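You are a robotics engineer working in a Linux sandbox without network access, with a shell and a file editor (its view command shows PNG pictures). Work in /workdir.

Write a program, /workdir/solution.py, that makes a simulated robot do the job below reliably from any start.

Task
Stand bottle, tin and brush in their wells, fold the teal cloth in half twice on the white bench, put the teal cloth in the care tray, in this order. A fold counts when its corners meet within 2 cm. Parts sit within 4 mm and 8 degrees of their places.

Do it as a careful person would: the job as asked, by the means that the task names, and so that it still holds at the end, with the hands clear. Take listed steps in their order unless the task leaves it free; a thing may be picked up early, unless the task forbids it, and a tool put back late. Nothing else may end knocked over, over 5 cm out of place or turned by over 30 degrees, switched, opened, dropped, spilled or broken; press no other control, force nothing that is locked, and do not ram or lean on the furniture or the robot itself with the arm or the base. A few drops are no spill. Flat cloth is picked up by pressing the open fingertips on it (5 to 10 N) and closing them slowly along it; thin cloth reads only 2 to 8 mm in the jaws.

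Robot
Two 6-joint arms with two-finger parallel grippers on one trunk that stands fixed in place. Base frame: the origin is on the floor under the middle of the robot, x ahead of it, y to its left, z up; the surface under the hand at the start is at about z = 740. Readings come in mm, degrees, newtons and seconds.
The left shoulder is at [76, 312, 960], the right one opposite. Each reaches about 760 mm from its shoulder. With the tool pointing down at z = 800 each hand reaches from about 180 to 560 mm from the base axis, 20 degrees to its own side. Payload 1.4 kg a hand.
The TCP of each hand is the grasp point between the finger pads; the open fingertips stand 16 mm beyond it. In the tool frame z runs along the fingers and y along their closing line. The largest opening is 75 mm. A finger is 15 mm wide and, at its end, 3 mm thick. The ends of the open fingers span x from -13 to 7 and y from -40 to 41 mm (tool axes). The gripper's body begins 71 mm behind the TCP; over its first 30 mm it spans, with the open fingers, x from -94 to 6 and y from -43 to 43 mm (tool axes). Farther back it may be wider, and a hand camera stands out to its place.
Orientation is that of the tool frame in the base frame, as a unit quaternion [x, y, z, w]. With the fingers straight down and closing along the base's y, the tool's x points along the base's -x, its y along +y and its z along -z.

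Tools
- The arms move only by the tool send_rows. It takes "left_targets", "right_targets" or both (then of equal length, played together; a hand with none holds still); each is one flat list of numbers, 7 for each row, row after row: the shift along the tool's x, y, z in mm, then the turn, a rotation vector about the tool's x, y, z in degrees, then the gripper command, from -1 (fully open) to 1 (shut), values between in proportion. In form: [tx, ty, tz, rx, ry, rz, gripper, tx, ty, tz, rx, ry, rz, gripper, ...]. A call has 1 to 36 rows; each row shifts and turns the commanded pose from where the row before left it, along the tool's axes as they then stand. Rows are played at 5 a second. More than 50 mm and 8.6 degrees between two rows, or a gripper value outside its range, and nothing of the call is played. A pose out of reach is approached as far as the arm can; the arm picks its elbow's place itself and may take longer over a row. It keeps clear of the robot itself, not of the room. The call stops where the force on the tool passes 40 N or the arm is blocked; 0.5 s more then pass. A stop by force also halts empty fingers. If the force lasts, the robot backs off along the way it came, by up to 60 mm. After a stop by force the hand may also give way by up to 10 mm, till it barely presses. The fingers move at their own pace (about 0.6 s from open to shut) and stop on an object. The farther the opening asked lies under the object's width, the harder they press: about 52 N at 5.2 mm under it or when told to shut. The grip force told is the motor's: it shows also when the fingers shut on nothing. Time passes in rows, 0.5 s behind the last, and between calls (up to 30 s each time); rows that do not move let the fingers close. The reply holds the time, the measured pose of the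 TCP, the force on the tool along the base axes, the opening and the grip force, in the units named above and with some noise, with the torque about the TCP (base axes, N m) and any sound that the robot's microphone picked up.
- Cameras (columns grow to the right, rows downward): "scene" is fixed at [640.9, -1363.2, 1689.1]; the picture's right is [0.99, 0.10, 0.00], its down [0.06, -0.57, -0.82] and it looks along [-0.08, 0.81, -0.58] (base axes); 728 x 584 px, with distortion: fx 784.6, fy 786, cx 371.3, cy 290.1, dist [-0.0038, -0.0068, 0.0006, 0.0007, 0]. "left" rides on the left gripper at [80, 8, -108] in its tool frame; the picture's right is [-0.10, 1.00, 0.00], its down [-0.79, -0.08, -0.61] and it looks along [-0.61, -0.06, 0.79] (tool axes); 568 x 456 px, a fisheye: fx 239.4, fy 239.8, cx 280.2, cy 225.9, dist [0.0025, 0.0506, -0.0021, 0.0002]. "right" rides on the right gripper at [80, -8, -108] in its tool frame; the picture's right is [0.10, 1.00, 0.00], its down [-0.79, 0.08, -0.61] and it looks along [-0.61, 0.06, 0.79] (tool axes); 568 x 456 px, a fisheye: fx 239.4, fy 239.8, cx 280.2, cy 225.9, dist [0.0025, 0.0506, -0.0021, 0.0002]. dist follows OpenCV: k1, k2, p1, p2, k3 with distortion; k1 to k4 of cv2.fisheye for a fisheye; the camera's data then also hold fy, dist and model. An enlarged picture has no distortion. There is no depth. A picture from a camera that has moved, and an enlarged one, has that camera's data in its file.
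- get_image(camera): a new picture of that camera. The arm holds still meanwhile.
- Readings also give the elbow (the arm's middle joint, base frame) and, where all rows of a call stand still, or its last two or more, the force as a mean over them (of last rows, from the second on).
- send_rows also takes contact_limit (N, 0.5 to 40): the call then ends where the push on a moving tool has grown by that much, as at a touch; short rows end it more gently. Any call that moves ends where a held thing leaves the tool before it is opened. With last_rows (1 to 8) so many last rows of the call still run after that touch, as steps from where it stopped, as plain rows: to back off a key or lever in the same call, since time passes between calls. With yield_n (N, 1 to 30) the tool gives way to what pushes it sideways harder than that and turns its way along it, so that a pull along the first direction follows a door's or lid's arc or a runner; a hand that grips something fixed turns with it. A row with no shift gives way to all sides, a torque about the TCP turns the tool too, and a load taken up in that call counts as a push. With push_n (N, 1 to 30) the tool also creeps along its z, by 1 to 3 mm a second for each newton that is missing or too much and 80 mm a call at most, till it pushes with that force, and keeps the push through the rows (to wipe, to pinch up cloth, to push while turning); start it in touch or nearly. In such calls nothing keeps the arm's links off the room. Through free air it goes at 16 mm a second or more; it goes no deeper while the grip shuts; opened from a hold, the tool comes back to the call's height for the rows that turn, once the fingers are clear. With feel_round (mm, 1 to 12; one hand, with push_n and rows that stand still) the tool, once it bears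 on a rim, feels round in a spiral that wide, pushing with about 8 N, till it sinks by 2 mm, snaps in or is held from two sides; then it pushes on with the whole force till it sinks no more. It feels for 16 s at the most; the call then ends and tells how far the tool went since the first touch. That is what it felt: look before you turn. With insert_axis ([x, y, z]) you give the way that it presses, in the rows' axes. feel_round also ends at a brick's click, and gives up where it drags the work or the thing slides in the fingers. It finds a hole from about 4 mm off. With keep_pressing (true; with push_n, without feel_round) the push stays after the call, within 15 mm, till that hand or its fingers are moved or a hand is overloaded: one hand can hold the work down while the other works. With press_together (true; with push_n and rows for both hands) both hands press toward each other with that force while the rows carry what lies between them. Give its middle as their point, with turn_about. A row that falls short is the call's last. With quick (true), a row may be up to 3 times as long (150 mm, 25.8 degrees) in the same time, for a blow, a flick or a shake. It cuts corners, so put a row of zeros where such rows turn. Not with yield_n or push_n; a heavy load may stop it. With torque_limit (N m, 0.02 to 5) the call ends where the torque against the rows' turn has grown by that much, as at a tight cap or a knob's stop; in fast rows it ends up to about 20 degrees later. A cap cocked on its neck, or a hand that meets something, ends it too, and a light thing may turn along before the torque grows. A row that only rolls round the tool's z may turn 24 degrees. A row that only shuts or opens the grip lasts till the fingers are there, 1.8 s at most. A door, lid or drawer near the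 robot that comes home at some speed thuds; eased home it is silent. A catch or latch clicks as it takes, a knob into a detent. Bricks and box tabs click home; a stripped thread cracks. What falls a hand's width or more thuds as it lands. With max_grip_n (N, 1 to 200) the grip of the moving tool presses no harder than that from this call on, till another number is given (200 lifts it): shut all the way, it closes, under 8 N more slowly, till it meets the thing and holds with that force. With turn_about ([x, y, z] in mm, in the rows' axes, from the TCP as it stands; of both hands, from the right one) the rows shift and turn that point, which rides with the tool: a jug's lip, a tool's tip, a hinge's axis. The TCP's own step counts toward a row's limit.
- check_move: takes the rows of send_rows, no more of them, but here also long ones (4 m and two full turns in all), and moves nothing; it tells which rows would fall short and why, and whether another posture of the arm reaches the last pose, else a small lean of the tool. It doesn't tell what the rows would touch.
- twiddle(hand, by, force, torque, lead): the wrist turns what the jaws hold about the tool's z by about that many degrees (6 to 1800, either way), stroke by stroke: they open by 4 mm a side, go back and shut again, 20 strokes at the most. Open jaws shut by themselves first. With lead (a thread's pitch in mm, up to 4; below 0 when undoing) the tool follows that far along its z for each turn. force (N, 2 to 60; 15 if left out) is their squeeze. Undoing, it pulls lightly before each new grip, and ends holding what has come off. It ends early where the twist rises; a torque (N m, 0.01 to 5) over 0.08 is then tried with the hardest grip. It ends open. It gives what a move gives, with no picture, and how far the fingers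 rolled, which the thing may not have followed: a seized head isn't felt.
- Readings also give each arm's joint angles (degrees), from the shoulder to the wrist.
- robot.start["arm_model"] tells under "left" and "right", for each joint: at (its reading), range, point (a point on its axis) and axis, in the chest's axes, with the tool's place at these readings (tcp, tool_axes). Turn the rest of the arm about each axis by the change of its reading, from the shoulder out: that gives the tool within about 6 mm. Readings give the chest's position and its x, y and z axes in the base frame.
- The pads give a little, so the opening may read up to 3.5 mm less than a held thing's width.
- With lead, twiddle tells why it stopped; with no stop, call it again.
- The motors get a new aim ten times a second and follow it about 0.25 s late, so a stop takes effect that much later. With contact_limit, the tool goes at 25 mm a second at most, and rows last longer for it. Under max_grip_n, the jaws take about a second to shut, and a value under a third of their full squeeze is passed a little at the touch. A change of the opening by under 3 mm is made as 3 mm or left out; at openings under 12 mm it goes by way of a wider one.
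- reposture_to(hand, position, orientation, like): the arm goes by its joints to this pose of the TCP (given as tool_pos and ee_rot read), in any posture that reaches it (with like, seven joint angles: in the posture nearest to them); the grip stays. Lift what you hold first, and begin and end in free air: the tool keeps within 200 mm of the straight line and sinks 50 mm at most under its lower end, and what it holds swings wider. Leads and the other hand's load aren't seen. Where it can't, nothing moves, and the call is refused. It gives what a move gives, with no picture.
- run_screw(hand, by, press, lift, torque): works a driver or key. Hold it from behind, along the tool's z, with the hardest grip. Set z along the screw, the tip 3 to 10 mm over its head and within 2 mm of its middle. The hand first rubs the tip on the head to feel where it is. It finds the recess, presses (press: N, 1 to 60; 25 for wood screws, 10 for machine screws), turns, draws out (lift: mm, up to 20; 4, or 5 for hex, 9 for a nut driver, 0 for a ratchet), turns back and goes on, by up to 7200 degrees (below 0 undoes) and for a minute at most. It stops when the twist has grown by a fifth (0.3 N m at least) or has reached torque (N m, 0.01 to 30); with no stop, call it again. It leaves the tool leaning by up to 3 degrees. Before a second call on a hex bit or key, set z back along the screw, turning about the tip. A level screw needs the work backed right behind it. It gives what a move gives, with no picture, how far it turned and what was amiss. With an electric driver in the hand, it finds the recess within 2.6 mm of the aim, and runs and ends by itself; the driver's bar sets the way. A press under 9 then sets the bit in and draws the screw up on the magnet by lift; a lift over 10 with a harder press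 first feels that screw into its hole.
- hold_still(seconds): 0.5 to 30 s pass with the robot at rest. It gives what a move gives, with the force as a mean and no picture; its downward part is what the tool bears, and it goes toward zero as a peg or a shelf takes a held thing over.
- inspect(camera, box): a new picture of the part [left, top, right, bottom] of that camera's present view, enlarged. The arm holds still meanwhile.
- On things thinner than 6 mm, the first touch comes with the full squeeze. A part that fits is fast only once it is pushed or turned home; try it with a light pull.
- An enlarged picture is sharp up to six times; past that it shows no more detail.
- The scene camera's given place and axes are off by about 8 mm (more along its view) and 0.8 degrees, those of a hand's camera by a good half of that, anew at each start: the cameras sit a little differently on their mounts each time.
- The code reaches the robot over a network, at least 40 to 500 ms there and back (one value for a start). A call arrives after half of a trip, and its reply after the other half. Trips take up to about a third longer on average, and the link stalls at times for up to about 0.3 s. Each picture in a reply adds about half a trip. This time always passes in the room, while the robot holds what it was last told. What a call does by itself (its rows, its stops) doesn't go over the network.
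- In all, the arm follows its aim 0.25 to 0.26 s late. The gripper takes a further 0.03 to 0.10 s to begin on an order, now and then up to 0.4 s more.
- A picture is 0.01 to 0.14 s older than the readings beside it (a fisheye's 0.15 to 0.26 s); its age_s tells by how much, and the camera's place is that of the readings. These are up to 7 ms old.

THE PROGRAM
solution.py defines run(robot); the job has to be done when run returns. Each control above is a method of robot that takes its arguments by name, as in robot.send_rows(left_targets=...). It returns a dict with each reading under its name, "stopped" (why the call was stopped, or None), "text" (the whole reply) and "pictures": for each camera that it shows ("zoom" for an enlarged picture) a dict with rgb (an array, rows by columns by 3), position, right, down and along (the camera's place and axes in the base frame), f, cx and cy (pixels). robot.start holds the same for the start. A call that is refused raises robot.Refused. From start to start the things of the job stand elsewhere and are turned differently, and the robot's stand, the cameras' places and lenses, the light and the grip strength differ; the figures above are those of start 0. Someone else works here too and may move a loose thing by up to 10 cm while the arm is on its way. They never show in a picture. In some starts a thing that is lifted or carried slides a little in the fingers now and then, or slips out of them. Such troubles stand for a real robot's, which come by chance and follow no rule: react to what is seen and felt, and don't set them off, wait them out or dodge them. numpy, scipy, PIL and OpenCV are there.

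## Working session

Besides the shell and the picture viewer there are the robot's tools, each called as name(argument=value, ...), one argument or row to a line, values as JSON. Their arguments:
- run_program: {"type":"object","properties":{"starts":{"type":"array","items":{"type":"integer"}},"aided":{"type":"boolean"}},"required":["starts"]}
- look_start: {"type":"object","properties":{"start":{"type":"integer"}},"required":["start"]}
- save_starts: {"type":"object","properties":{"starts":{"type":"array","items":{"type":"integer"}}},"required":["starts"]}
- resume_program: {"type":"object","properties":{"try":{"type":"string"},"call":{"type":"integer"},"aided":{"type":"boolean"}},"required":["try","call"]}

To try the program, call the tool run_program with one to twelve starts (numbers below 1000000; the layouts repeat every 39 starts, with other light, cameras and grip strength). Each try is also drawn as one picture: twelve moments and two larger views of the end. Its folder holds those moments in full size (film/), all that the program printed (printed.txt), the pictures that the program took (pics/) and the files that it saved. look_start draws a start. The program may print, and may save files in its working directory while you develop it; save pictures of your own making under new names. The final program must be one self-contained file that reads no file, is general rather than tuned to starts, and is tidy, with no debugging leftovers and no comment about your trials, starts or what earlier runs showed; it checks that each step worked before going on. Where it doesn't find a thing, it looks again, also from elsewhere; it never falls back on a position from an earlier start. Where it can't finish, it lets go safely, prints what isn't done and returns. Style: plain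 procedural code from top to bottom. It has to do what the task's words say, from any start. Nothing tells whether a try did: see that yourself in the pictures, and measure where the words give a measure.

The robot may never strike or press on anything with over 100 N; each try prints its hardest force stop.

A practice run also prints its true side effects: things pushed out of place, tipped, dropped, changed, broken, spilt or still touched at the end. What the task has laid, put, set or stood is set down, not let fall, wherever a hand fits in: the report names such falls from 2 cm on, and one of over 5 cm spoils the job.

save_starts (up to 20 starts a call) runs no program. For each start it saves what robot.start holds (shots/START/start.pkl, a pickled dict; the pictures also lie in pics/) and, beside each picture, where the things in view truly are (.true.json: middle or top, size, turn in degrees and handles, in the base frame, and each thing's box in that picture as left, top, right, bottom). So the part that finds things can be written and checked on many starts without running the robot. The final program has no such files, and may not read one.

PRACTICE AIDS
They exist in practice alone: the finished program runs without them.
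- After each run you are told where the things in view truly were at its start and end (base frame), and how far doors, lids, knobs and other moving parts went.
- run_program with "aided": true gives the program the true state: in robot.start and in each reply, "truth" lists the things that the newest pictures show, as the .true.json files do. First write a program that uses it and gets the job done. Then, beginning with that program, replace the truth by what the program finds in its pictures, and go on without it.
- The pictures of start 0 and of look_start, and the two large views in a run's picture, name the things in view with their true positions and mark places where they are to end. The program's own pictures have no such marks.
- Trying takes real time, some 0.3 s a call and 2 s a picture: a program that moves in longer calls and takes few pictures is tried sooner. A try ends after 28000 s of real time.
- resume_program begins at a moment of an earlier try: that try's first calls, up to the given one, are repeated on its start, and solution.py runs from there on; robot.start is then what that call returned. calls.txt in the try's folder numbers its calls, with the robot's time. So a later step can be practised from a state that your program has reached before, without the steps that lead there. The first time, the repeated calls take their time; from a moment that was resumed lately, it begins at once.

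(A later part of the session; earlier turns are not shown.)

```bash
cd /workdir && ls && ls src dev | head -150 && wc -l src/*.py solution.py && cat src/e_plan.py
```

```text
__pycache__
dev
pics
runs
shots
solution.py
src
src_bak_2340
src_before_fixes
start0
dev:
a1.py
a10.py
a11.py
a12.py
a13.py
a14.py
a15.py
a2.py
a20.py
a21.py
a22.py
a23.py
a24.py
a25.py
a26.py
a27.py
a28.py
a29.py
a3.py
a30.py
a31.py
a32.py
a33.py
a34.py
a35.py
a36.py
a37.py
a38.py
a39.py
a4.py
a40.py
a41.py
a42.py
a43.py
a44.py
a45.py
a46.py
a47.py
a48.py
a49.py
a5.py
a50.py
a51.py
a52.py
a53.py
a54.py
a55.py
a56.py
a57.py
a58.py
a59.py
a6.py
a60.py
a61.py
a62.py
a63.py
a64.py
a65.py
a66.py
a67.py
a68.py
a69.py
a7.py
a70.py
a71.py
a72.py
a73.py
a74.py
a75.py
a76.py
a77.py
a78.py
a79.py
a8.py
a80.py
a81.py
a82.py
a83.py
a84.py
a85.py
a86.py
a87.py
a88.py
a9.py
check.py
cl.sh
dups.py
e1.py
e2.py
e3.py
e4.py
e_wells_centre.py
ed.py
f2.py
f3.py
f_cloth_034.py
f_cloth_v1.py
f_cloth_v2.py
f_cloth_v3.py
final.sh
final_v1.py
final_v2.py
final_v3.py
final_v4.py
final_v5.py
l1.png
last.png
last.sh
layouts.pkl
lib.py
m.png
m1.png
m1.py
m10.py
m11.py
m12.py
m13.py
m14.py
m15.py
m16.py
m17.py
m2.png
m2.py
m20.py
m21.py
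m22.py
m23.py
m24.py
m25.py
m26.py
m27.py
m28.py
m3.py
m30.py
m31.py
m32.py
m33.py
m34.py
m35.py
m36.py
m3h.py
m4.py
m40.py
m41.py
m42.py
m5.py
m6.py
m6h.py
m7.py
   155 src/a_kin.py
   170 src/b_move.py
   176 src/c_see.py
   393 src/d_survey.py
   250 src/e_plan.py
   248 src/e_things.py
   328 src/e_wells.py
   526 src/f_cloth.py
    43 src/g_run.py
   159 src/y_dev.py
  2240 solution.py
  4688 total


# ---------------------------------------------------------------- planning round the things on the bench

# Each thing as upright blocks with round corners: half length, half width, corner radius, bottom and top.
BLOCKS = {'bottle': [(20, 20, 20, 0, 92), (12, 12, 12, 92, 114)], 'tin': [(24, 24, 24, 0, 32)], 'brush': [(40, 15.5, 4, 0, 36)]}
THICKNESS = {'bottle': 40.0, 'tin': 48.0, 'brush': 31.0}
TIP_HEIGHTS = {'bottle': (50.0, 62.0), 'tin': (19.5,), 'brush': (20.0,)}
BACK_OFF = {'bottle': 72.0, 'tin': 45.0, 'brush': 45.0}
CLEAR = {'bottle': 31.0, 'tin': 21.0, 'brush': 21.0}
SAFE = BENCH + 175.0
WRIST_MOTOR = np.array([[ahead, across, down] for ahead in (42, 67, 92) for across in (-29, 0, 29) for down in (29, 0)], float)


def outside(points, pose, block):
    """How far points lie outside a block that stands at pose."""
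    hx, hy, r, bottom, top = block
    p = (points - pose[0]) @ pose[1]
    q = np.abs(p[..., :2]) - [hx - r, hy - r]
    d = np.stack([norm(np.maximum(q, 0)) + np.minimum(q.max(-1), 0) - r, np.maximum(bottom - p[..., 2], p[..., 2] - top)], -1)
    return norm(np.maximum(d, 0)) + np.minimum(d.max(-1), 0)


def hand_points(side, opening):
    """Points on the fingers and in the camera's view of them, and points on the rest of the hand, in the tool frame."""
    key = (side, round(opening))
    if key not in S.setdefault('clouds', {}):
        fingers = [np.linspace(f[a], f[b], 5) for f in finger_points(opening)
                   for a, b in ((0, 4), (1, 5), (2, 6), (3, 7), (4, 8), (5, 9), (6, 10), (7, 11), (9, 11), (5, 11))]
        body = [[x, y, z] for x in np.linspace(-94, 7, 7) for y in np.linspace(-44, 44, 7) for z in (-62, -82, -101)]
        motor = [[-44 + 32 * np.cos(a), 32 * np.sin(a), z] for a in np.arange(0, 6.2, 0.785) for z in (-120, -145, -170, -195)]
        camera = [[x, 8 * SIGN[side] + y, z] for x in (20, 45, 62, 80, 98) for y in (-20, 0, 20) for z in (-128, -110, -92 if x > 50 else -105)]
        view = [np.linspace([80, 0, -108], [10, y, 10], 7) for y in (-12, 12)]
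        S['clouds'][key] = np.concatenate(fingers + view), np.array(body + motor + camera)
    return S['clouds'][key]


def thing_points(name):
    return np.concatenate([rounded_box(hx, hy, r, 10.0)[0] + z * UP for hx, hy, r, bottom, top in BLOCKS[name]
                           for z in np.linspace(bottom, top, 2 + int((top - bottom) / 20))])


def points_at(name, pose):
    return thing_points(name) @ pose[1].T + pose[0]


def tray_gap(points, height=24.0):
    return outside(points, standing(at(S['tray'], BENCH), S['tray'][2]), (*TRAY_HALF, 12, 0, height)).min()


def free_space(points, spare=(), tray=True):
    """How far points keep off the things and the tray."""
    gaps = [outside(points, pose, block).min() for name, pose in S['things'].items() if name not in spare for block in BLOCKS[name]]
    return min(gaps + [tray_gap(points) if tray else 99.0])


def wrist_points(side, pose):
    """Points on the motor that stands out ahead of the hand's pivot."""
    wrist, pivot = links(side, joints_for(side, *pose)[0])[2:]
    down, across = unit(pivot - wrist), along(heading(pivot - arm_base(side)) + 90)
    return pivot + WRIST_MOTOR @ [np.cross(down, across), across, down]


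def clearance(side, pose, opening, target=None):
    """How far the hand keeps off everything; its fingers may be at the target and low over bench and tray."""
    fingers, rest = (points @ pose[1].T + pose[0] for points in hand_points(side, opening))
    rest = np.r_[rest, wrist_points(side, pose)]
    return min(free_space(fingers, [target], tray=False), free_space(rest), rest[:, 2].min() - BENCH)


def backed(pose, by):
    return pose[0] - by * pose[1][:, 2], pose[1]


def raised(pose, by):
    return pose[0] + by * UP, pose[1]


def within(pose, other):
    """The other pose as seen from pose."""
    return (other[0] - pose[0]) @ pose[1], pose[1].T @ other[1]


def onto(pose, local):
    return pose[0] + pose[1] @ local[0], pose[1] @ local[1]


def hand_for(place, held):
    """The pose of the hand that puts the held thing at place."""
    R = place[1] @ held[1].T
    return place[0] - R @ held[0], R


def standing(p, yaw=0.0):
    return np.asarray(p, float), rotv([0, 0, yaw])


def upright(place):
    return place[1][2, 2] > 0.7


def middle_of(name, place):
    return place[0] + place[1][:, 2] * BLOCKS[name][-1][4] / 2


def grip_on(place, yaw, pitch, height):
    """The hand's pose with the lowest corners of its fingers at this height on a standing thing, or low on one that lies."""
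    R = tool(yaw, pitch)
    drop = max(-(R @ [6, 0, 16])[2], -(R @ [-9, 0, 16])[2])
    tips = place[0] + place[1][:, 2] * height - (0 if upright(place) else 11) * UP
    return tips + drop * UP - at(R @ [0, 0, 9], 0), R


def worth(side, name, pose, opening, lift):
    """How good a pose at a thing is, with its ways in and out; below zero it will not do."""
    other_hand = arm_base(SIDES[side == 'left']) + [225, 0, 0]
    room = min(room_at(side, pose), room_at(side, raised(pose, lift)), norm((pose[0] - other_hand)[:2]) - 200)
    if room < 0:
        return room - 50
    ways = [backed(pose, BACK_OFF[name] * k) for k in (0, 0.5, 1)]
    room = min(room, room_at(side, ways[-1]))
    gap = min(clearance(side, way, opening, name) for way in ways)
    spin = abs(joints_for(side, *pose)[0][5])
    return min(room, gap - 3, 0) * 10 + min(room, 14) * 0.7 + min(gap, 16) - 0.025 * spin if min(room, gap - 3) >= 0 else min(room, gap - 3)


def long_axis(name, place):
    """The level axis across which a thing has to be gripped, or None."""
    return place[1][:, 2] if not upright(place) else place[1][:, 0] if name == 'brush' else None


def yaws_for(side, name, place):
    if long_axis(name, place) is None:
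        return heading(place[0] - arm_base(side)) + np.arange(-105.0, 106.0, 15.0)
    return heading(long_axis(name, place)) + np.array([0, 180.0])


def places_for(side, name, goal, held):
    """The poses in which the held thing may be set at goal, with the hand's for each."""
    if name == 'brush' and goal[1] is not None:
        radial = along(heading(goal[0] - arm_base(side)) + 90)
        turns = [rotv(-radial * lean) @ rotv([0, 0, turn]) @ goal[1] for turn in (0, 180) for lean in (0, 2, 4, 6, 9, 12, 16, 20, 24)]
        places = [(goal[0] + np.abs(R[2, :2]) @ [36, 13] * UP, R) for R in turns]
    else:
        # A tin that was taken up lying on its side may be set on its rim, from where it settles.
        pitch = angles_of(held[1].T)[2]
        lean = np.clip(np.clip(pitch, -32, 42) - pitch, -26, 26) if name == 'tin' and goal[1] is None and not upright(S['things'][name]) else 0
        axes = rotv(-lean * held[1][1])
        places = [(goal[0] + 23 * norm(axes[2, :2]) * UP, rotv([0, 0, yaw]) @ axes) for yaw in range(0, 360, 10)]
    return [(place, hand_for(place, held)) for place in places]


def best_place(side, name, goal, held, lift):
    """The best of those poses: its worth, the thing's and the hand's."""
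    rated = []
    for place, pose in places_for(side, name, goal, held):
        value, lean = worth(side, name, pose, THICKNESS[name] + 14, lift), np.degrees(np.arccos(min(place[1][2, 2], 1.0)))
        if side == 'left' and name == 'brush' and value >= 0:
            value = min(value, max(worth('right', name, grip_on(place, yaw, 5, 20), 57, 15) for yaw in yaws_for('right', name, place)))
        rated.append((value if value < 0 else max(value - 1.5 * lean, 0.1 - lean / 300), place, pose))
    return max(rated, key=lambda r: r[0])


def best_grip(side, name, goals, lift):
    """The grip on a thing that best serves to set it at one of the goals: its worth, the hand's pose and that goal."""
    place, best = S['things'][name], (-np.inf, None, None)
    for height in TIP_HEIGHTS[name]:
        for pitch in sorted(range(-30, 71, 5), key=lambda a: abs(a - 15)):
            cost = 0.06 * abs(pitch - 15) + 0.6 * max(pitch - 45, 0) + 0.2 * (height - TIP_HEIGHTS[name][0])
            grips = [grip_on(place, yaw, pitch, height) for yaw in yaws_for(side, name, place)]
            grips = [g for g in grips if all(s != side or row_count(g, missed, 25.0, 18.0) > 1 for s, missed in S['missed'][-4:])]
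            value, grip = max(((worth(side, name, g, THICKNESS[name] + 26, 18), g) for g in grips), key=lambda r: r[0], default=(-np.inf, None))
            for goal in goals:
                if value - cost * (value > 0) <= best[0]:
                    break
                both = min(value, best_place(side, name, goal, within(grip, place), lift)[0])
                both = both if both < 0 else max(both - cost, 0.0)
                if both > best[0]:
                    best = both, grip, goal
    return best


def handover_spots():
    """Places well inside the cloth that lie about as near to one arm as to the other."""
    outline = S['corners'][:, :2].astype(np.float32)
    grid = [p for p in level_grid(S['corners'].mean(0), (180, 180), 15.0).reshape(-1, 3)
            if cv2.pointPolygonTest(outline, tuple(p[:2]), True) > 55 and free_space(p[None] + 10 * UP) > 70]
    return [(min(grid, key=lambda p: sum((norm((p - arm_base(s))[:2]) - r) ** 2 for s, r in zip(SIDES, radii))), None)
            for radii in ((450, 430), (540, 430))] if grid else []


def way_gap(side, poses, opening, name=None, held=None):
    """The least clearance and the least room of the joints along straight lines through poses."""
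    gap = room = 99.0
    for a, b in zip(poses, poses[1:]):
        for pose in straight(a, b, int(row_count(a, b, 15.0, 8.0)) + 1):
            gap, room = min(gap, clearance(side, pose, opening, name)), min(room, room_at(side, pose))
            if held is not None:
                points = points_at(name, onto(pose, held))
                gap = min(gap, free_space(points, [name]), points[:, 2].min() - BENCH)
    return gap, room


def carry_way(side, name, held, start, end, sag):
    """The lowest free way for a held thing between two poses of the hand, raised by the sag of the loaded arm."""
    across = np.cross(UP, unit(at(end[0] - start[0], 0)))
    best = (-np.inf, None)
    shapes = [(rise, bow, late) for rise in (0, 20, 40, 70, 110) for bow in (0, -50, 50, -100, 100, -150, 150) for late in ((5, 3, 1, 0) if rise == 0 else (0,))]
    for rise, bow, late in sorted(shapes, key=lambda w: w[0] + 0.15 * abs(w[1]) - w[2]):
        low = min(start[0][2], end[0][2])
        level = max(low + rise, end[0][2])
        way = [(at(start[0], max(start[0][2], low + rise)), start[1])]
        for k, (p, R) in enumerate(straight(start, end, 8), 1):
            z = way[0][0][2] + (level - way[0][0][2]) * np.clip((k - late) / 2, 0, 1)
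            way.append((at(p + across * bow * np.sin(np.pi * k / 8), z), R))
        way = [leaned(side, raised(pose, sag), 1.0, 24) for pose in way + [end]]
        gap = way_gap(side, [raised(pose, -sag) for pose in way], THICKNESS[name], name, held)[0]
        room = min(room_at(side, pose) for pose in way)
        value = min(gap - min(9.0, way_gap(side, [end, end], THICKNESS[name], name, held)[0] - 1), room)
        if value > best[0]:
            best = value, way
        if value >= 0:
            break
    return best[1]


def over(side, pose):
    """The pose at a height where nothing is in the way, drawn toward the arm's base as far as its reach asks."""
    if pose[0][2] >= SAFE:
        return pose
    home = unit(at(arm_base(side) - pose[0], 0)) * np.sign(norm((arm_base(side) - pose[0])[:2]) - 330)
    for back in range(0, 120, 10):
        high = leaned(side, (at(pose[0] + home * back, SAFE), pose[1]), 4.0, 14)
        if room_at(side, high) >= 4:
            break
    return high


def go_to(robot, goals):
    """Takes empty hands to poses, over the things where the straight way is not free. An idle arm that is near turns aside."""
    ways = {}
    for s, pose in goals.items():
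        other = SIDES[s == 'left']
        if other not in goals and norm((where(other)[0] - pose[0])[:2]) < 280:
            aside = 40 * SIGN[other]
            travel(robot, {other: [over(other, where(other)), (at(arm_base(other) + 190 * along(aside), 1000.0), tool(aside, 8))]})
        here = true_pose(s, S['aim'][s])
        gap, room = way_gap(s, [here, pose], width(s)) if row_count(here, pose, 130.0, 50.0) < 1 else (0, 0)
        ways[s] = [pose] if gap > 8 and room > 0 else [over(s, here), over(s, pose), pose]
    return travel(robot, ways)
```

```bash
cd /workdir && cat src/e_wells.py && cat dev/lib.py && cat dev/mk.sh dev/final.sh dev/m20.py dev/m42.py
```

```text
# ---------------------------------------------------------------- standing the things in their wells

# How far a thing may be from where it is thought to be: on a level top, anyhow, and in the fingers.
ON_LEVEL = np.array([6, 6, 1.5, 1.5, 1.5, 8])
ANYHOW = np.array([10, 10, 8, 10, 10, 10])
IN_HAND = np.array([5, 1, 5, 1.5, 8, 1.5])
WIDE = (12, 7, 4, 2, 1)
# How far toward the camera's side of its well each thing is aimed.
AIM_AHEAD = {'bottle': 0.0, 'tin': 0.0, 'brush': 1.5}


def zoom_on(robot, camera, points, margin):
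    return close_up(robot, camera, np.concatenate([points + margin * d for d in np.r_[np.eye(3), -np.eye(3)]]))


def refit(robot, camera, name, pose):
    """The pose of a thing that lies free near pose, fitted in an enlarged picture; None where it is not there."""
    cam = zoom_on(robot, camera, points_at(name, pose), 14.0)
    sunk = WELLS[name][2] if norm(pose[0] - well_of(name)[0]) < 10 else -1.0
    found, agree = fit_thing(cam, name, pose, ON_LEVEL, reaches=WIDE[1:], sunk=sunk)
    if agree < 0.75:
        other, better = fit_thing(cam, name, pose, ANYHOW, reaches=WIDE, sunk=sunk)
        if better > max(agree + 0.15, 0.7):
            found, agree = other, better
    log_fit('free', name, found, [agree])  #DEV
    points = points_at(name, found)
    enough = 0.65 if name == 'tin' and not upright(found) else 0.55
    return found if agree > enough and -10 < points[:, 2].min() - BENCH < (32 if tray_gap(points) < 10 else 13) else None


def search(robot, camera, name, places):
    """Looks for a thing at these places in a new picture. Gives its pose or None."""
    cam = picture(robot, camera)
    for toppled in (False,) if name == 'brush' else (False, True):
        left = places
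        for _ in range(3):
            guess, score = spot_thing(cam, name, left, toppled)
            log('spot', name, camera, toppled, None if guess is None else guess[0], score)  #DEV
            if score < 0.55:
                break
            found = refit(robot, camera, name, guess)
            if found:
                return found
            left = left[norm(left - at(middle_of(name, guess), BENCH)) > 20]
    return None


def find_thing(robot, name):
    """Looks for a thing all over the bench, with the scene camera and then from the hands. Gives whether it found it."""
    views = [('scene', None)] + [(s, leaned(s, (at(arm_base(s) + r * along(a * SIGN[s]), BENCH + 205), tool(a * SIGN[s] + turn))))
                                 for s in SIDES for r, a, turn in ((260, 0, 0), (400, 10, 0), (400, -25, 40), (300, -50, 0))]
    for camera, pose in views:
        park(robot, [s for s in SIDES if s != camera])
        if pose:
            travel(robot, {camera: pose})
            wait(robot, [camera])
        found = search(robot, camera, name, bench_points((480, 720), 3.0))
        if found:
            S['things'][name] = found
            return True
    S['things'].pop(name, None)
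    return False


def look_again(robot, side, name):
    """Looks from a hand for a thing at or round its last place. Gives whether it found it."""
    pose = S['things'][name]
    picture(robot, side)
    found = refit(robot, side, name, pose) or search(robot, side, name, level_grid(at(pose[0], BENCH), (140, 140), 2.5).reshape(-1, 3))
    S['things'][name] = found or pose
    return found is not None


def shift_with(grip, name, old, new):
    """The hand's pose after a thing has turned out to lie at new instead of old."""
    axes = long_axis(name, old), long_axis(name, new)
    turn = rotv([0, 0, 0 if axes[0] is None or axes[1] is None else wrap(heading(axes[1]) - heading(axes[0]), 180)])
    return middle_of(name, new) + turn @ (grip[0] - middle_of(name, old)), turn @ grip[1]


def holds(side):
    return width(side) > 8 and squeeze(side) > 15


def seen_in_hand(robot, side, name, held):
    """The pose of a held thing in the hand, which it may have slid or turned in."""
    hand = where(side)
    pose, pads = onto(hand, held), hand[0] + 8 * hand[1][:, 2]
    cam = zoom_on(robot, side, points_at(name, pose), 8.0)
    fits = [fit_thing(cam, name, pose, IN_HAND, hand[1], pads)]
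    if fits[0][1] < 0.7:
        drops = range(0, 70, 10) if name == 'bottle' else (0, 8)
        cam = zoom_on(robot, side, np.r_[points_at(name, pose), points_at(name, raised(pose, -drops[-1]))], 18.0)
        guesses = [shifted(raised(pose, -drop), np.array([0, 0, 0, 0, turn, 0.0]), hand[1], pads) for drop in drops for turn in (0, -14, 14)]
        fits += [fit_thing(cam, name, guess, 2 * IN_HAND, hand[1], pads, WIDE) for guess in guesses]
    pose, agree = max(fits, key=lambda f: f[1])
    log_fit('held', name, pose, [fits[0][1], agree], within(held, within(hand, pose)))  #DEV
    return within(hand, pose) if agree > 0.5 else held


def back_off(robot, side, name):
    take_up([side], 0.5)
    move(robot, {side: leaned(side, backed(where(side), BACK_OFF[name]), 0.0, 12)}, step=12)


def pick(robot, side, name, grip):
    """Takes hold of a thing, looking at it on the way there. Gives its pose in the hand, or None."""
    planned, aim = S['things'][name], grip
    set_grip(robot, [side], 75)
    for stage in ('over', 'before', 'at'):
        before = backed(aim, BACK_OFF[name])
        if stage == 'at':
            found = not any(correct(robot, {side: backed(aim, by)}, step=12.0) for by in (14.0, 1.0))
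            found = found and refit(robot, side, name, S['things'][name])
            S['things'][name] = found or S['things'][name]
        else:
            go_to(robot, {side: over(side, before) if stage == 'over' else before})
            wait(robot, [side])
            found = look_again(robot, side, name) or stage == 'over'
        last, aim = aim, shift_with(grip, name, planned, S['things'][name])
        if not found or row_count(last, aim, 12.0, 8.0) > 1 or upright(planned) != upright(S['things'][name]):
            return back_off(robot, side, name) if stage == 'at' else None
    settle(robot, {side: aim}, 1.3, 2)
    held = within(where(side), found)
    set_grip(robot, [side], 0)
    if not holds(side):
        wait(robot, [side], 2)
    if not holds(side) or abs(width(side) - THICKNESS[name]) > 7:
        print(f'The fingers got no proper hold of the {name}.')
        set_grip(robot, [side], 75, 2)
        return back_off(robot, side, name)
    return held[0] - [0, middle_of(name, held)[1], 0], held[1]


def sag_of(side):
    return max((S['aim'][side][0] - reading(side)[0])[2], 0.0)


def hoist(robot, side, name, held):
    """Lifts a held thing just clear of the bench, or of the tray where that is under it. Gives the hand's pose there."""
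    points = points_at(name, onto(where(side), held))
    pose = raised(where(side), max(BENCH + (36 if tray_gap(points, 999.0) < 12 else CLEAR[name]) - points[:, 2].min(), 0.0))
    for _ in range(3):
        if where(side)[0][2] < pose[0][2] - 4 and holds(side):
            move(robot, {side: leaned(side, raised(pose, sag_of(side)), 1.0, 24)}, step=8)
    return pose


def bear(robot, side, way):
    """Takes a loaded hand through poses, two at a time. Gives whether it got there with the jaws as wide as before."""
    opening = width(side)
    for k in range(0, len(way), 2):
        if move(robot, {side: way[k:k + 2]}, step=22) or abs(width(side) - opening) > 1.2:
            return False
    return True


def bring(robot, side, name, held, goal, lift):
    """Carries a held thing to lift over goal. Gives its pose in the hand, or None where it is lost, and whether it got there."""
    for _ in range(6):
        start = hoist(robot, side, name, held)
        if not holds(side):
            break
        held = seen_in_hand(robot, side, name, held)
        if points_at(name, onto(where(side), held))[:, 2].min() < BENCH + 9:
            continue
        value, _, pose = best_place(side, name, goal, held, lift)
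        if value < -8 and goal[1] is not None:
            break
        end = raised(pose, lift)
        if bear(robot, side, carry_way(side, name, held, start, end, sag_of(side))):
            correct(robot, {side: leaned(side, end, 3.0, 10)})
        if not holds(side):
            break
        picture(robot, side)
        held = seen_in_hand(robot, side, name, held)
        if norm(onto(where(side), held)[0] - goal[0] - lift * UP) < 16:
            return held, True
    if not holds(side):
        print(f'The {name} has slipped out of the fingers.')
        S['things'][name] = standing(at(onto(where(side), held)[0], BENCH), heading(onto(where(side), held)[1][:, 0]))
    return held if holds(side) else None, False


def poise(robot, side, pose):
    """Corrects a hand till it rests closely over pose, unless something holds it up."""
    for tried in range(8):
        off = where(side)[0] - pose[0]
        if off[2] > 7 or (off[2] < 2.5 and norm(off[:2]) < 0.8 + 0.15 * tried):
            break
        correct(robot, {side: pose}, 0.7)


def lower(robot, side, pose, heights, home=True):
    """Lets a loaded hand down through heights over pose, righting it on the way, and then home. Gives how far over pose it stays."""
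    for height in heights:
        correct(robot, {side: raised(pose, height)}, step=6.0)
        if (reading(side)[0] - S['aim'][side][0])[2] > 12:
            break
    else:
        if home:
            nudge(robot, {side: (pose[0][2] - 3 - where(side)[0][2]) * UP}, step=3.5, contact_limit=25)
        else:
            poise(robot, side, raised(pose, heights[-1]))
    return where(side)[0][2] - pose[0][2]


def release(robot, side, name, home=True):
    """Lets the ground bear the load of a thing that is home, opens and draws back."""
    if home:
        here, there = S['aim'][side], raised(reading(side), -1.5)
        rows = straight(here, there, 1 + int(row_count(here, there, 5.0, 2.0)))
        play(robot, {side: [(*pose, S['grip'][side]) for pose in rows]})

    # Fingers that open against the tray's walls would drag it along, so they rise till they open freely.
    for _ in range(3):
        set_grip(robot, [side], THICKNESS[name] + 14, 2)
        if width(side) > THICKNESS[name] + 12:
            break
        set_grip(robot, [side], width(side) - 3)
        nudge(robot, {side: 16 * UP}, step=4.0)
    back_off(robot, side, name)


def set_down(robot, side, name, held, goal):
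    """Stands a held thing at a free place, or straight under the hand where it can't get there. Gives whether it stands."""
    held, there = bring(robot, side, name, held, goal, CLEAR[name])
    if held:
        pose = best_place(side, name, goal, held, CLEAR[name])[2]
        if not there:
            pose = raised(where(side), BENCH - points_at(name, onto(where(side), held))[:, 2].min())
        lower(robot, side, pose, (10, 4))
        foot, axes = onto(where(side), held)
        S['things'][name] = standing(at(foot, CLOTH_LEVEL), heading(axes[:, 0]))
        release(robot, side, name)
    return held is not None


def offset_from(cam, place, pose):
    """How far pose lies beside place, once it is slid along the line of sight to the level of place."""
    line = pose[0] - cam['position']
    return pose[0] - place[0] - line * (pose[0][2] - place[0][2]) / line[2]


def seen_well(robot, side, name, held):
    """The pose of the well under a held thing, from higher up where the thing hides too much of it; None where it is not there."""
    for rise in (0, 14):
        if rise:
            nudge(robot, {side: rise * UP}, step=7.0)
            wait(robot, [side])
        cam = zoom_on(robot, side, np.r_[around(well_of(name)[0], 36, 20), points_at(name, well_of(name))[::3]], 9.0)
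        well, agree = fit_well(cam, name, covers(cam, name, onto(where(side), held)))
        log_fit('well', name, well, [agree], within(well_of(name), well))  #DEV
        if agree > 0.6:
            return standing(well[0], heading(well[1][:, 0]))
    return None


def nearest_place(side, name, goal, held, lift):
    return min(places_for(side, name, goal, held), key=lambda option: row_count(where(side), raised(option[1], lift), 10.0, 1.0))


def seat(robot, name, held):
    """Stands the thing in the right hand in its well, else on the cloth. Gives whether it has set it down."""
    side, depth = 'right', WELLS[name][2] - 4
    for attempt in range(4):
        held, there = bring(robot, side, name, held, well_of(name), 34)
        well = seen_well(robot, side, name, held) if there else None
        if not well:
            break
        pose = nearest_place(side, name, well, held, 34)[1]
        pose = pose[0] + AIM_AHEAD[name] * unit(at(pose[1][:, 0], 0.0)) + min(attempt, 1) * 1.5 * along(120 * attempt), pose[1]

        # The brush has play in its well, and would skid off the middle if it were pressed home.
        home = name != 'brush'
        short = lower(robot, side, pose, (26, depth + 5, depth + 1.5) + (() if home else (8, 3)), home)
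        if home and 3 < short < depth - 4:
            nudge(robot, {side: -8 * UP}, step=2.0)
        log('short', short, where(side)[0] - pose[0])  #DEV
        if holds(side) and short < depth - 4:
            picture(robot, side, [200, 100, 360, 260])  #DEV
            log('before release', truth(NAMES[name]))  #DEV
            release(robot, side, name, home)
            S['things'][name] = well
            if look_again(robot, side, name):
                off = offset_from(S[side + '_view'], well, S['things'][name])
                log('seated?', off, S['things'][name][0][2] - well[0][2], vec_of(within(well, S['things'][name])[1]))  #DEV
                if norm(off) < 7 and S['things'][name][1][2, 2] > np.cos(np.radians(6)):
                    S['things'][name] = well_of(name)
                    S['seated'].append(name)
            return True
    return held is not None and set_down(robot, side, name, held, handover_spots()[0])


def stand_in_well(robot, name):
    """Takes a thing to its well, by way of the cloth where the right hand can't do it alone. Gives whether it is there."""
    known = handed = False
    for _ in range(12):
        if not known and not find_thing(robot, name):
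            break
        side = 'right'
        value, grip, goal = best_grip(side, name, [well_of(name)], 34)
        if value < (-8 if handed else 2):
            options = [(*best_grip(s, name, handover_spots(), CLEAR[name]), s) for s in SIDES]
            value, grip, goal, side = max(options, key=lambda option: option[0])
        log('PLAN', name, side, value, S['things'][name][0], goal[0])  #DEV
        if value < -12:
            break
        park(robot, [s for s in SIDES if s != side])
        planned = S['things'][name]
        held = pick(robot, side, name, grip)
        if not held:
            known, handed = norm(S['things'][name][0] - planned[0]) > 12, False
            S['missed'] += [] if known else [(side, grip)]
            continue
        known = handed = seat(robot, name, held) if goal[1] is not None else set_down(robot, side, name, held, goal)
        if name in S['seated']:
            return True
        if not known:
            set_grip(robot, [side], 75)
            go_to(robot, {side: over(side, where(side))})
            known = look_again(robot, side, name)
        if goal[1] is not None:
            print(f'The {name} is not in its well yet.')
            find_tray(robot)
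    return False
import glob,os,json
_cwd=os.getcwd(); os.makedirs('/tmp/w',exist_ok=True); _src=''.join(open(f).read() for f in sorted(glob.glob('/workdir/src/[a-y]_*.py'))); os.chdir('/tmp/w'); open('/tmp/w/all.py','w').write(_src); exec(compile(_src,'/tmp/w/all.py','exec')); os.chdir(_cwd)
np.set_printoptions(suppress=True,precision=1,linewidth=200)
def load_run(d):
    D=pickle.load(open(d+'/dev.pkl','rb')); files=sorted(f for f in glob.glob(d+'/pics/*.png') if not os.path.basename(f).startswith('000'))
    out=[]
    for (n,name,cam,tr),f in zip(D['pics'],files):
        cam=dict(cam); cam['rgb']=cv2.imread(f)[:,:,::-1].copy(); cam['n']=n; cam['name']=name; cam['truth']=tr; cam['file']=f
        if 'model' not in cam and name!='scene' and 'white' not in cam: cam['white']=white_of([c for c in out if c['name']==name and 'model' in c][-1])
        out.append(cam)
    return out,D['S']
def show(ims,cols=3,w=500,name='/workdir/dev/last.png'):
    DEV['snaps']=ims; sheet(cols,w,name)
def dots(im,uv,col=(255,0,0),r=1.0):
    for u,v in np.asarray(uv).reshape(-1,2):
        if abs(u)<1e4 and abs(v)<1e4: cv2.circle(im,(int(u*16),int(v*16)),int(r*16),col,-1,16,4)
    return im
#!/bin/bash
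# dev build: parts + dev helpers + given main
cd /workdir; cat src/[a-x]_*.py src/y_dev.py "$@" > solution.py; python3 -m py_compile solution.py && wc -l solution.py
python3 dev/dups.py
#!/bin/bash
cd /workdir; cat src/[a-x]_*.py | grep -v '#DEV' > solution.py; python3 -m py_compile solution.py && wc -l solution.py && python3 dev/unused.py
python3 dev/dups.py


job = run


def run(robot):
    try:
        job(robot)
    finally:
        finish_dev()


job = run
_fit_well = fit_well


def fit_well(cam, name, hidden, span=9.0):
    well, agree = _fit_well(cam, name, hidden, span)
    DEV['looks'] = DEV.get('looks', 0) + 1
    log('LOOK', name, DEV['looks'], agree, well[0])
    return well, 0.0 if DEV['looks'] % 2 else agree


def fold_and_stow(robot):
    park(robot, SIDES)
    picture(robot, 'scene')
    return 0


def run(robot):
    try:
        job(robot)
    finally:
        finish_dev()
```

```bash
cd /workdir && cat src/a_kin.py src/b_move.py src/g_run.py
```

```text
"""Stows bottle, tin and brush in their wells, folds the cloth twice and lays it in the tray.

Lengths are in mm and angles in degrees. A pose is a pair (place, axes). Poses are planned where they
truly are; a model of each arm's errors, fitted from its camera's pictures, turns them into readings.
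"""
import cv2
import numpy as np
from scipy.ndimage import gaussian_filter1d
from scipy.optimize import least_squares
from scipy.spatial import cKDTree
from scipy.spatial.transform import Rotation as Rot

SIDES = ('left', 'right')
SIGN = {'left': 1.0, 'right': -1.0}
UP = np.array([0.0, 0.0, 1.0])
BENCH = 740.0
S = {}


# ---------------------------------------------------------------- geometry and arms

def rotv(v):
    return cv2.Rodrigues(np.radians(np.asarray(v, float)))[0]


def vec_of(R):
    return Rot.from_matrix(R).as_rotvec(degrees=True)


def norm(v):
    return np.linalg.norm(v, axis=-1)


def unit(v):
    return np.asarray(v, float) / np.maximum(norm(v), 1e-9)[..., None]


def wrap(a, period=360.0):
    return (a + period / 2) % period - period / 2


def heading(v):
    return np.degrees(np.arctan2(v[1], v[0]))


def along(a):
    return np.array([np.cos(np.radians(a)), np.sin(np.radians(a)), 0.0])


def at(p, z):
    return np.array([p[0], p[1], z], float)


def tool(yaw, pitch=0.0, roll=0.0):
    """Axes of a hand that points down with its back toward yaw, its tips swung that way by pitch and leftward by roll."""
    return rotv([0, 0, yaw]) @ rotv([roll, 0, 0]) @ rotv([0, -pitch, 0]) @ np.diag([-1.0, 1.0, -1.0])


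def arm_base(side):
    return np.array([60.0, 300.0 * SIGN[side], 960.0])


def joints_for(side, p, R):
    """Joint angles that put the TCP at p with axes R, and their least distance from a limit."""
    z = R[:, 2]
    w = p - 166.4 * z - 44.0 * R[:, 0] - arm_base(side)
    psi = heading(w)
    out, across = along(psi), along(psi + 90)
    pitch = np.arctan2(z @ out, -z[2])
    tilt = np.degrees(np.arcsin(np.clip(z @ across, -1, 1)))
    r = w @ out - 74.05 * np.sin(pitch) - 20.0
    h = w[2] + 74.05 * np.cos(pitch)
    c = (r * r + h * h - 264.0 ** 2 - 252.2 ** 2) / (2 * 264.0 * 252.2)
    bend = np.arccos(np.clip(c, -1, 1))
    lean = np.degrees(np.arctan2(r, h) - np.arctan2(252.2 * np.sin(bend), 264.0 + 252.2 * np.cos(bend)))
    elbow = np.degrees(bend) + 13.77
    wrist = 180 - np.degrees(pitch) - lean - elbow
    x0 = -(out * np.cos(pitch) + UP * np.sin(pitch))
    spin = np.degrees(np.arctan2(-x0 @ R[:, 1], x0 @ R[:, 0]))
    s = SIGN[side]
    stretch = (np.degrees(bend) - 12) / 2 - 100 * max(c - 1, 0)
    room = min(118 - lean, lean + 88, 175 - elbow, stretch, 88 - abs(wrist), 88 - abs(tilt), 118 - abs(spin), 130 - abs(psi))
    return np.array([-s * psi, lean, elbow, wrist, 90 + s * tilt, -s * spin]), room


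def links(side, q):
    """Places of shoulder, elbow, wrist and the hand's pivot at these joint angles."""
    out = along(-SIGN[side] * q[0])
    a = np.radians([q[1], q[1] + q[2] - 13.77, q[1] + q[2] + q[3]])
    steps = np.array([264.0, 252.2, 74.05])[:, None] * (np.sin(a)[:, None] * out + np.cos(a)[:, None] * UP)
    return arm_base(side) + 20 * out + np.vstack([np.zeros(3), np.cumsum(steps, 0)])


def pose_for(side, q):
    s = SIGN[side]
    R = tool(-s * q[0], 180 - q[1] - q[2] - q[3]) @ rotv([-s * (q[4] - 90), 0, 0]) @ rotv([0, 0, -s * q[5]])
    return links(side, q)[3] + 166.4 * R[:, 2] + 44.0 * R[:, 0], R


# The errors of an arm: shift of its base (3), offsets of its joints (6), sag of its wrist (1),
# shift and turn of its camera on the mount (6). ERROR_SPREAD is what to expect of each.
ERROR_SPREAD = np.array([15, 8, 5, 1, 0.8, 0.8, 3, 2, 2.5, 0.5, 4, 4, 4, 0.4, 0.4, 0.4])


def joint_errors(q, errors):
    d = errors[3:9].copy()
    d[3] += (0.4 + errors[9]) * np.sin(np.radians(q[1] + q[2] + q[3]))
    return d


def true_pose(side, pose, errors=None):
    """Where the hand is when it reads this pose."""
    errors = S['errors'][side] if errors is None else errors
    q = joints_for(side, *pose)[0]
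    p0, R0 = pose_for(side, q)
    p1, R1 = pose_for(side, q + joint_errors(q, errors))
    return pose[0] + p1 - p0 + errors[:3], R1 @ R0.T @ pose[1]


def reading_for(side, pose):
    """What the hand reads when it is at this pose."""
    errors = S['errors'][side]
    p = pose[0] - errors[:3]
    q = joints_for(side, p, pose[1])[0]
    p0, R0 = pose_for(side, q)
    p1, R1 = pose_for(side, q - joint_errors(q, errors))
    return p + p1 - p0, R1 @ R0.T @ pose[1]


# Outermost points of fingers, gripper body and camera in the tool frame.
HULL = np.array([[x, y, z] for x, half, z in ((6, 41, 16), (-9, 41, 16), (7, 64, -52), (-62, 64, -52), (-94, 44, -62),
                                              (72, 26, -110), (95, 26, -124)) for y in (-half, half)], float)


def off_body(side, pose):
    """How far a hand that reads this pose keeps off the robot's stand and the arm's base, beyond what the robot allows."""
    points = HULL @ pose[1].T + pose[0]
    d = points[:, ::2] - [150.0, 850.0]
    return min((norm(np.maximum(d, 0)) + np.minimum(d.max(1), 0)).min(), norm((points - arm_base(side))[:, :2]).min() - 55) - 16


def room_at(side, pose):
    """How far the joints stay from their limits, and the hand from the robot, at this pose; below zero it is out of reach."""
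    told = reading_for(side, pose)
    return min(joints_for(side, pose[0] - S['errors'][side][:3], pose[1])[1] + 3, joints_for(side, *told)[1], 3 + off_body(side, told))


def leaned(side, pose, room=4.0, most=60):
    """The pose with the fingertips swung away from the arm's base by no more than its reach asks."""
    across = along(heading(pose[0] - arm_base(side)) + 90)
    for lean in range(0, most + 1, 2):
        R = rotv(-across * lean) @ pose[1]
        if room_at(side, (pose[0], R)) >= room:
            break
    return pose[0], R


# ---------------------------------------------------------------- moving

def note(reply):
    if 'left_tool_pos' in reply:
        S['last'] = reply
    return reply


def reading(side):
    r = S['last']
    return np.array(r[side + '_tool_pos'], float), Rot.from_quat(r[side + '_ee_rot']).as_matrix()


def where(side):
    return true_pose(side, reading(side))


def width(side):
    return S['last'][side + '_gripper_width']


def squeeze(side):
    return S['last'][side + '_grasp_force']


def grip_for(opening):
    return float(np.clip(1 - opening / 37.5, -1, 1))


def begin(robot):
    S.clear()
    note(robot.start)
    S['errors'] = {s: np.zeros(16) for s in SIDES}
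    S['sightings'] = {s: [] for s in SIDES}
    S['tips'] = {s: [] for s in SIDES}
    S['things'], S['seated'], S['missed'] = {}, [], []
    S['aim'] = {s: reading(s) for s in SIDES}
    S['grip'] = {s: grip_for(width(s)) if squeeze(s) < 3 else 1.0 for s in SIDES}


def play(robot, paths, **options):
    """Plays rows (reading's place, axes, grip) on one hand or both. Gives why they ended early, or None."""
    n = max(len(rows) for rows in paths.values())
    paths = {s: rows + rows[-1:] * (n - len(rows)) for s, rows in paths.items()}
    for first in range(0, n, 36):
        targets = {}
        for s, rows in paths.items():
            p, R = S['aim'][s]
            flat = []
            for p1, R1, g in rows[first:first + 36]:
                flat += [*(R.T @ (p1 - p)), *vec_of(R.T @ R1), g]
                p, R = p1, R1
            targets[s + '_targets'] = [round(float(x), 4) for x in flat]
            S['aim'][s], S['grip'][s] = (p, R), g
        why = note(robot.send_rows(**targets, **options))['stopped']
        log_play(paths, options)  #DEV
        if not why and 'push_n' not in options and any(norm(reading(s)[0] - S['aim'][s][0]) > 30 for s in paths):
            why = 'fell short'
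        if why or 'push_n' in options:
            take_up(paths)
        if why:
            return why
    return None


def take_up(sides, part=1.0):
    """Draws what the hands are believed to be told toward what they read."""
    for s in sides:
        (p, R), (p1, R1) = S['aim'][s], reading(s)
        S['aim'][s] = p + part * (p1 - p), R @ rotv(part * vec_of(R.T @ R1))


def row_count(a, b, step, turn):
    return max(norm(b[0] - a[0]) / step, norm(vec_of(a[1].T @ b[1])) / turn)


def swing(side, a, b):
    """The most that a joint of shoulder or elbow turns between two poses."""
    return np.abs(joints_for(side, *b)[0] - joints_for(side, *a)[0])[:3].max()


def straight(a, b, n):
    v = vec_of(a[1].T @ b[1])
    return [(a[0] + (b[0] - a[0]) * k / n, a[1] @ rotv(v * k / n)) for k in range(1, n + 1)]


def by_joints(side, a, b, step, turn):
    qa, qb = joints_for(side, *a)[0], joints_for(side, *b)[0]
    fine = [pose_for(side, qa + (qb - qa) * k / 30) for k in range(31)]
    n = max(1, int(np.ceil(30 * max(row_count(u, v, step, turn) for u, v in zip(fine, fine[1:])))))
    return [pose_for(side, qa + (qb - qa) * k / n) for k in range(1, n + 1)]


def move(robot, goals, step=25.0, turn=7.0, opening=None, **options):
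    """Takes the hands on straight lines through their poses, in step with each other, and evenly to an opening if one is given."""
    goals = {s: [reading_for(s, pose) for pose in (g if isinstance(g, list) else [g])] for s, g in goals.items()}
    here = {s: S['aim'][s] for s in goals}
    paths = {s: [] for s in goals}
    for k in range(max(len(g) for g in goals.values())):
        there = {s: g[min(k, len(g) - 1)] for s, g in goals.items()}
        n = max(1, int(np.ceil(max(max(row_count(here[s], there[s], step, turn), swing(s, here[s], there[s]) / 6) for s in goals))))
        for s in goals:
            paths[s] += [(*pose, S['grip'][s]) for pose in straight(here[s], there[s], n)]
        here = there
    if opening is not None:
        paths = {s: [(p, R, g + (grip_for(opening) - g) * k / len(rows)) for k, (p, R, g) in enumerate(rows, 1)] for s, rows in paths.items()}
    return play(robot, paths, **options)


def travel(robot, goals, step=40.0, turn=8.0):
    """Takes the hands through free air by their joints, never much below the lower end of a leg."""
    paths = {}
    for s, g in goals.items():
        here, paths[s] = S['aim'][s], []
        for pose in g if isinstance(g, list) else [g]:
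            there = reading_for(s, pose)
            floor = min(here[0][2], there[0][2])
            for p, R in by_joints(s, here, there, 0.9 * step, turn)[:-1]:
                for z in np.arange(floor, p[2], -5.0):
                    if joints_for(s, at(p, z), R)[1] > 0:
                        p = at(p, z)
                        break
                paths[s].append((p, R))
            paths[s].append(there)
            here = there
        rows, here = [], S['aim'][s]
        for pose in paths[s]:
            rows += straight(here, pose, max(1, int(np.ceil(row_count(here, pose, 49.0, 8.5)))))
            here = pose
        paths[s] = [(*pose, S['grip'][s]) for pose in rows]
    why = play(robot, paths)
    take_up(goals, 0.3)
    return why


def nudge(robot, shifts, step=10.0, **options):
    """Shifts the hands by so much from what they were last told."""
    n = max(1, int(np.ceil(max(norm(d) for d in shifts.values()) / step)))
    paths = {s: [(S['aim'][s][0] + d * k / n, S['aim'][s][1], S['grip'][s]) for k in range(1, n + 1)] for s, d in shifts.items()}
    return play(robot, paths, **options)


def correct(robot, goals, gain=1.0, step=10.0):
    """Tells the hands to go as far as they truly are from their poses."""
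    paths = {}
    for s, pose in goals.items():
        (p, R), (p1, R1), here = reading_for(s, pose), reading(s), S['aim'][s]
        there = here[0] + gain * (p - p1), rotv(gain * vec_of(R @ R1.T)) @ here[1]
        paths[s] = [(*x, S['grip'][s]) for x in straight(here, there, 1 + int(row_count(here, there, step, 4.0)))]
    return play(robot, paths)


def settle(robot, goals, slack=0.8, tries=4):
    """Corrects the hands till they have truly got to their poses."""
    for _ in range(tries):
        off = {s: pose for s, pose in goals.items() if row_count(where(s), pose, slack, slack) > 1}
        if not off or correct(robot, off, 0.85):
            break


def set_grip(robot, sides, opening, rows=1, **options):
    g = grip_for(opening)
    paths = {s: [(*S['aim'][s], S['grip'][s] + (g - S['grip'][s]) * k / rows) for k in range(1, rows + 1)] for s in sides}
    return play(robot, paths, **options)


def wait(robot, sides, rows=1, **options):
    return play(robot, {s: [(*S['aim'][s], S['grip'][s])] * rows for s in sides}, **options)


# ---------------------------------------------------------------- the job

STEPS = ['stand the bottle in its well', 'stand the tin in its well', 'stand the brush in its well',
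         'fold the cloth in half', 'fold it in half again', 'put it in the tray']


def do_job(robot):
    """Does the steps in their order as far as they work, and strikes those that did from the list."""
    if not get_bearings(robot):
        return
    for name in WELLS:
        find_thing(robot, name)
    for name in WELLS:
        if not stand_in_well(robot, name):
            return
        log('DONE', name, S['last']['t'])  #DEV
        del S['to do'][0]
    log_cloth('surveyed')  #DEV
    del S['to do'][:fold_and_stow(robot)]


def let_go(robot):
    """Lowers whatever the hands still hold till it bears on something, opens them and takes them out of the way."""
    for side in SIDES:
        if squeeze(side) > 15 and width(side) > 0.5:
            take_up([side])
            nudge(robot, {side: min(BENCH + 8 - fingertips(side)[2], -1.0) * UP}, contact_limit=15)
            set_grip(robot, [side], 75, 2)
            move(robot, {side: leaned(side, backed(where(side), 70), 0.0, 12)}, step=12)
    park(robot, SIDES)


def run(robot):
    begin(robot)
    S['to do'] = list(STEPS)
    try:
        do_job(robot)
    except Exception as trouble:
        print('Had to stop early:', repr(trouble))
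    let_go(robot)
    print('Not done: ' + '; '.join(S['to do']) if S['to do'] else 'The job is done.')
```

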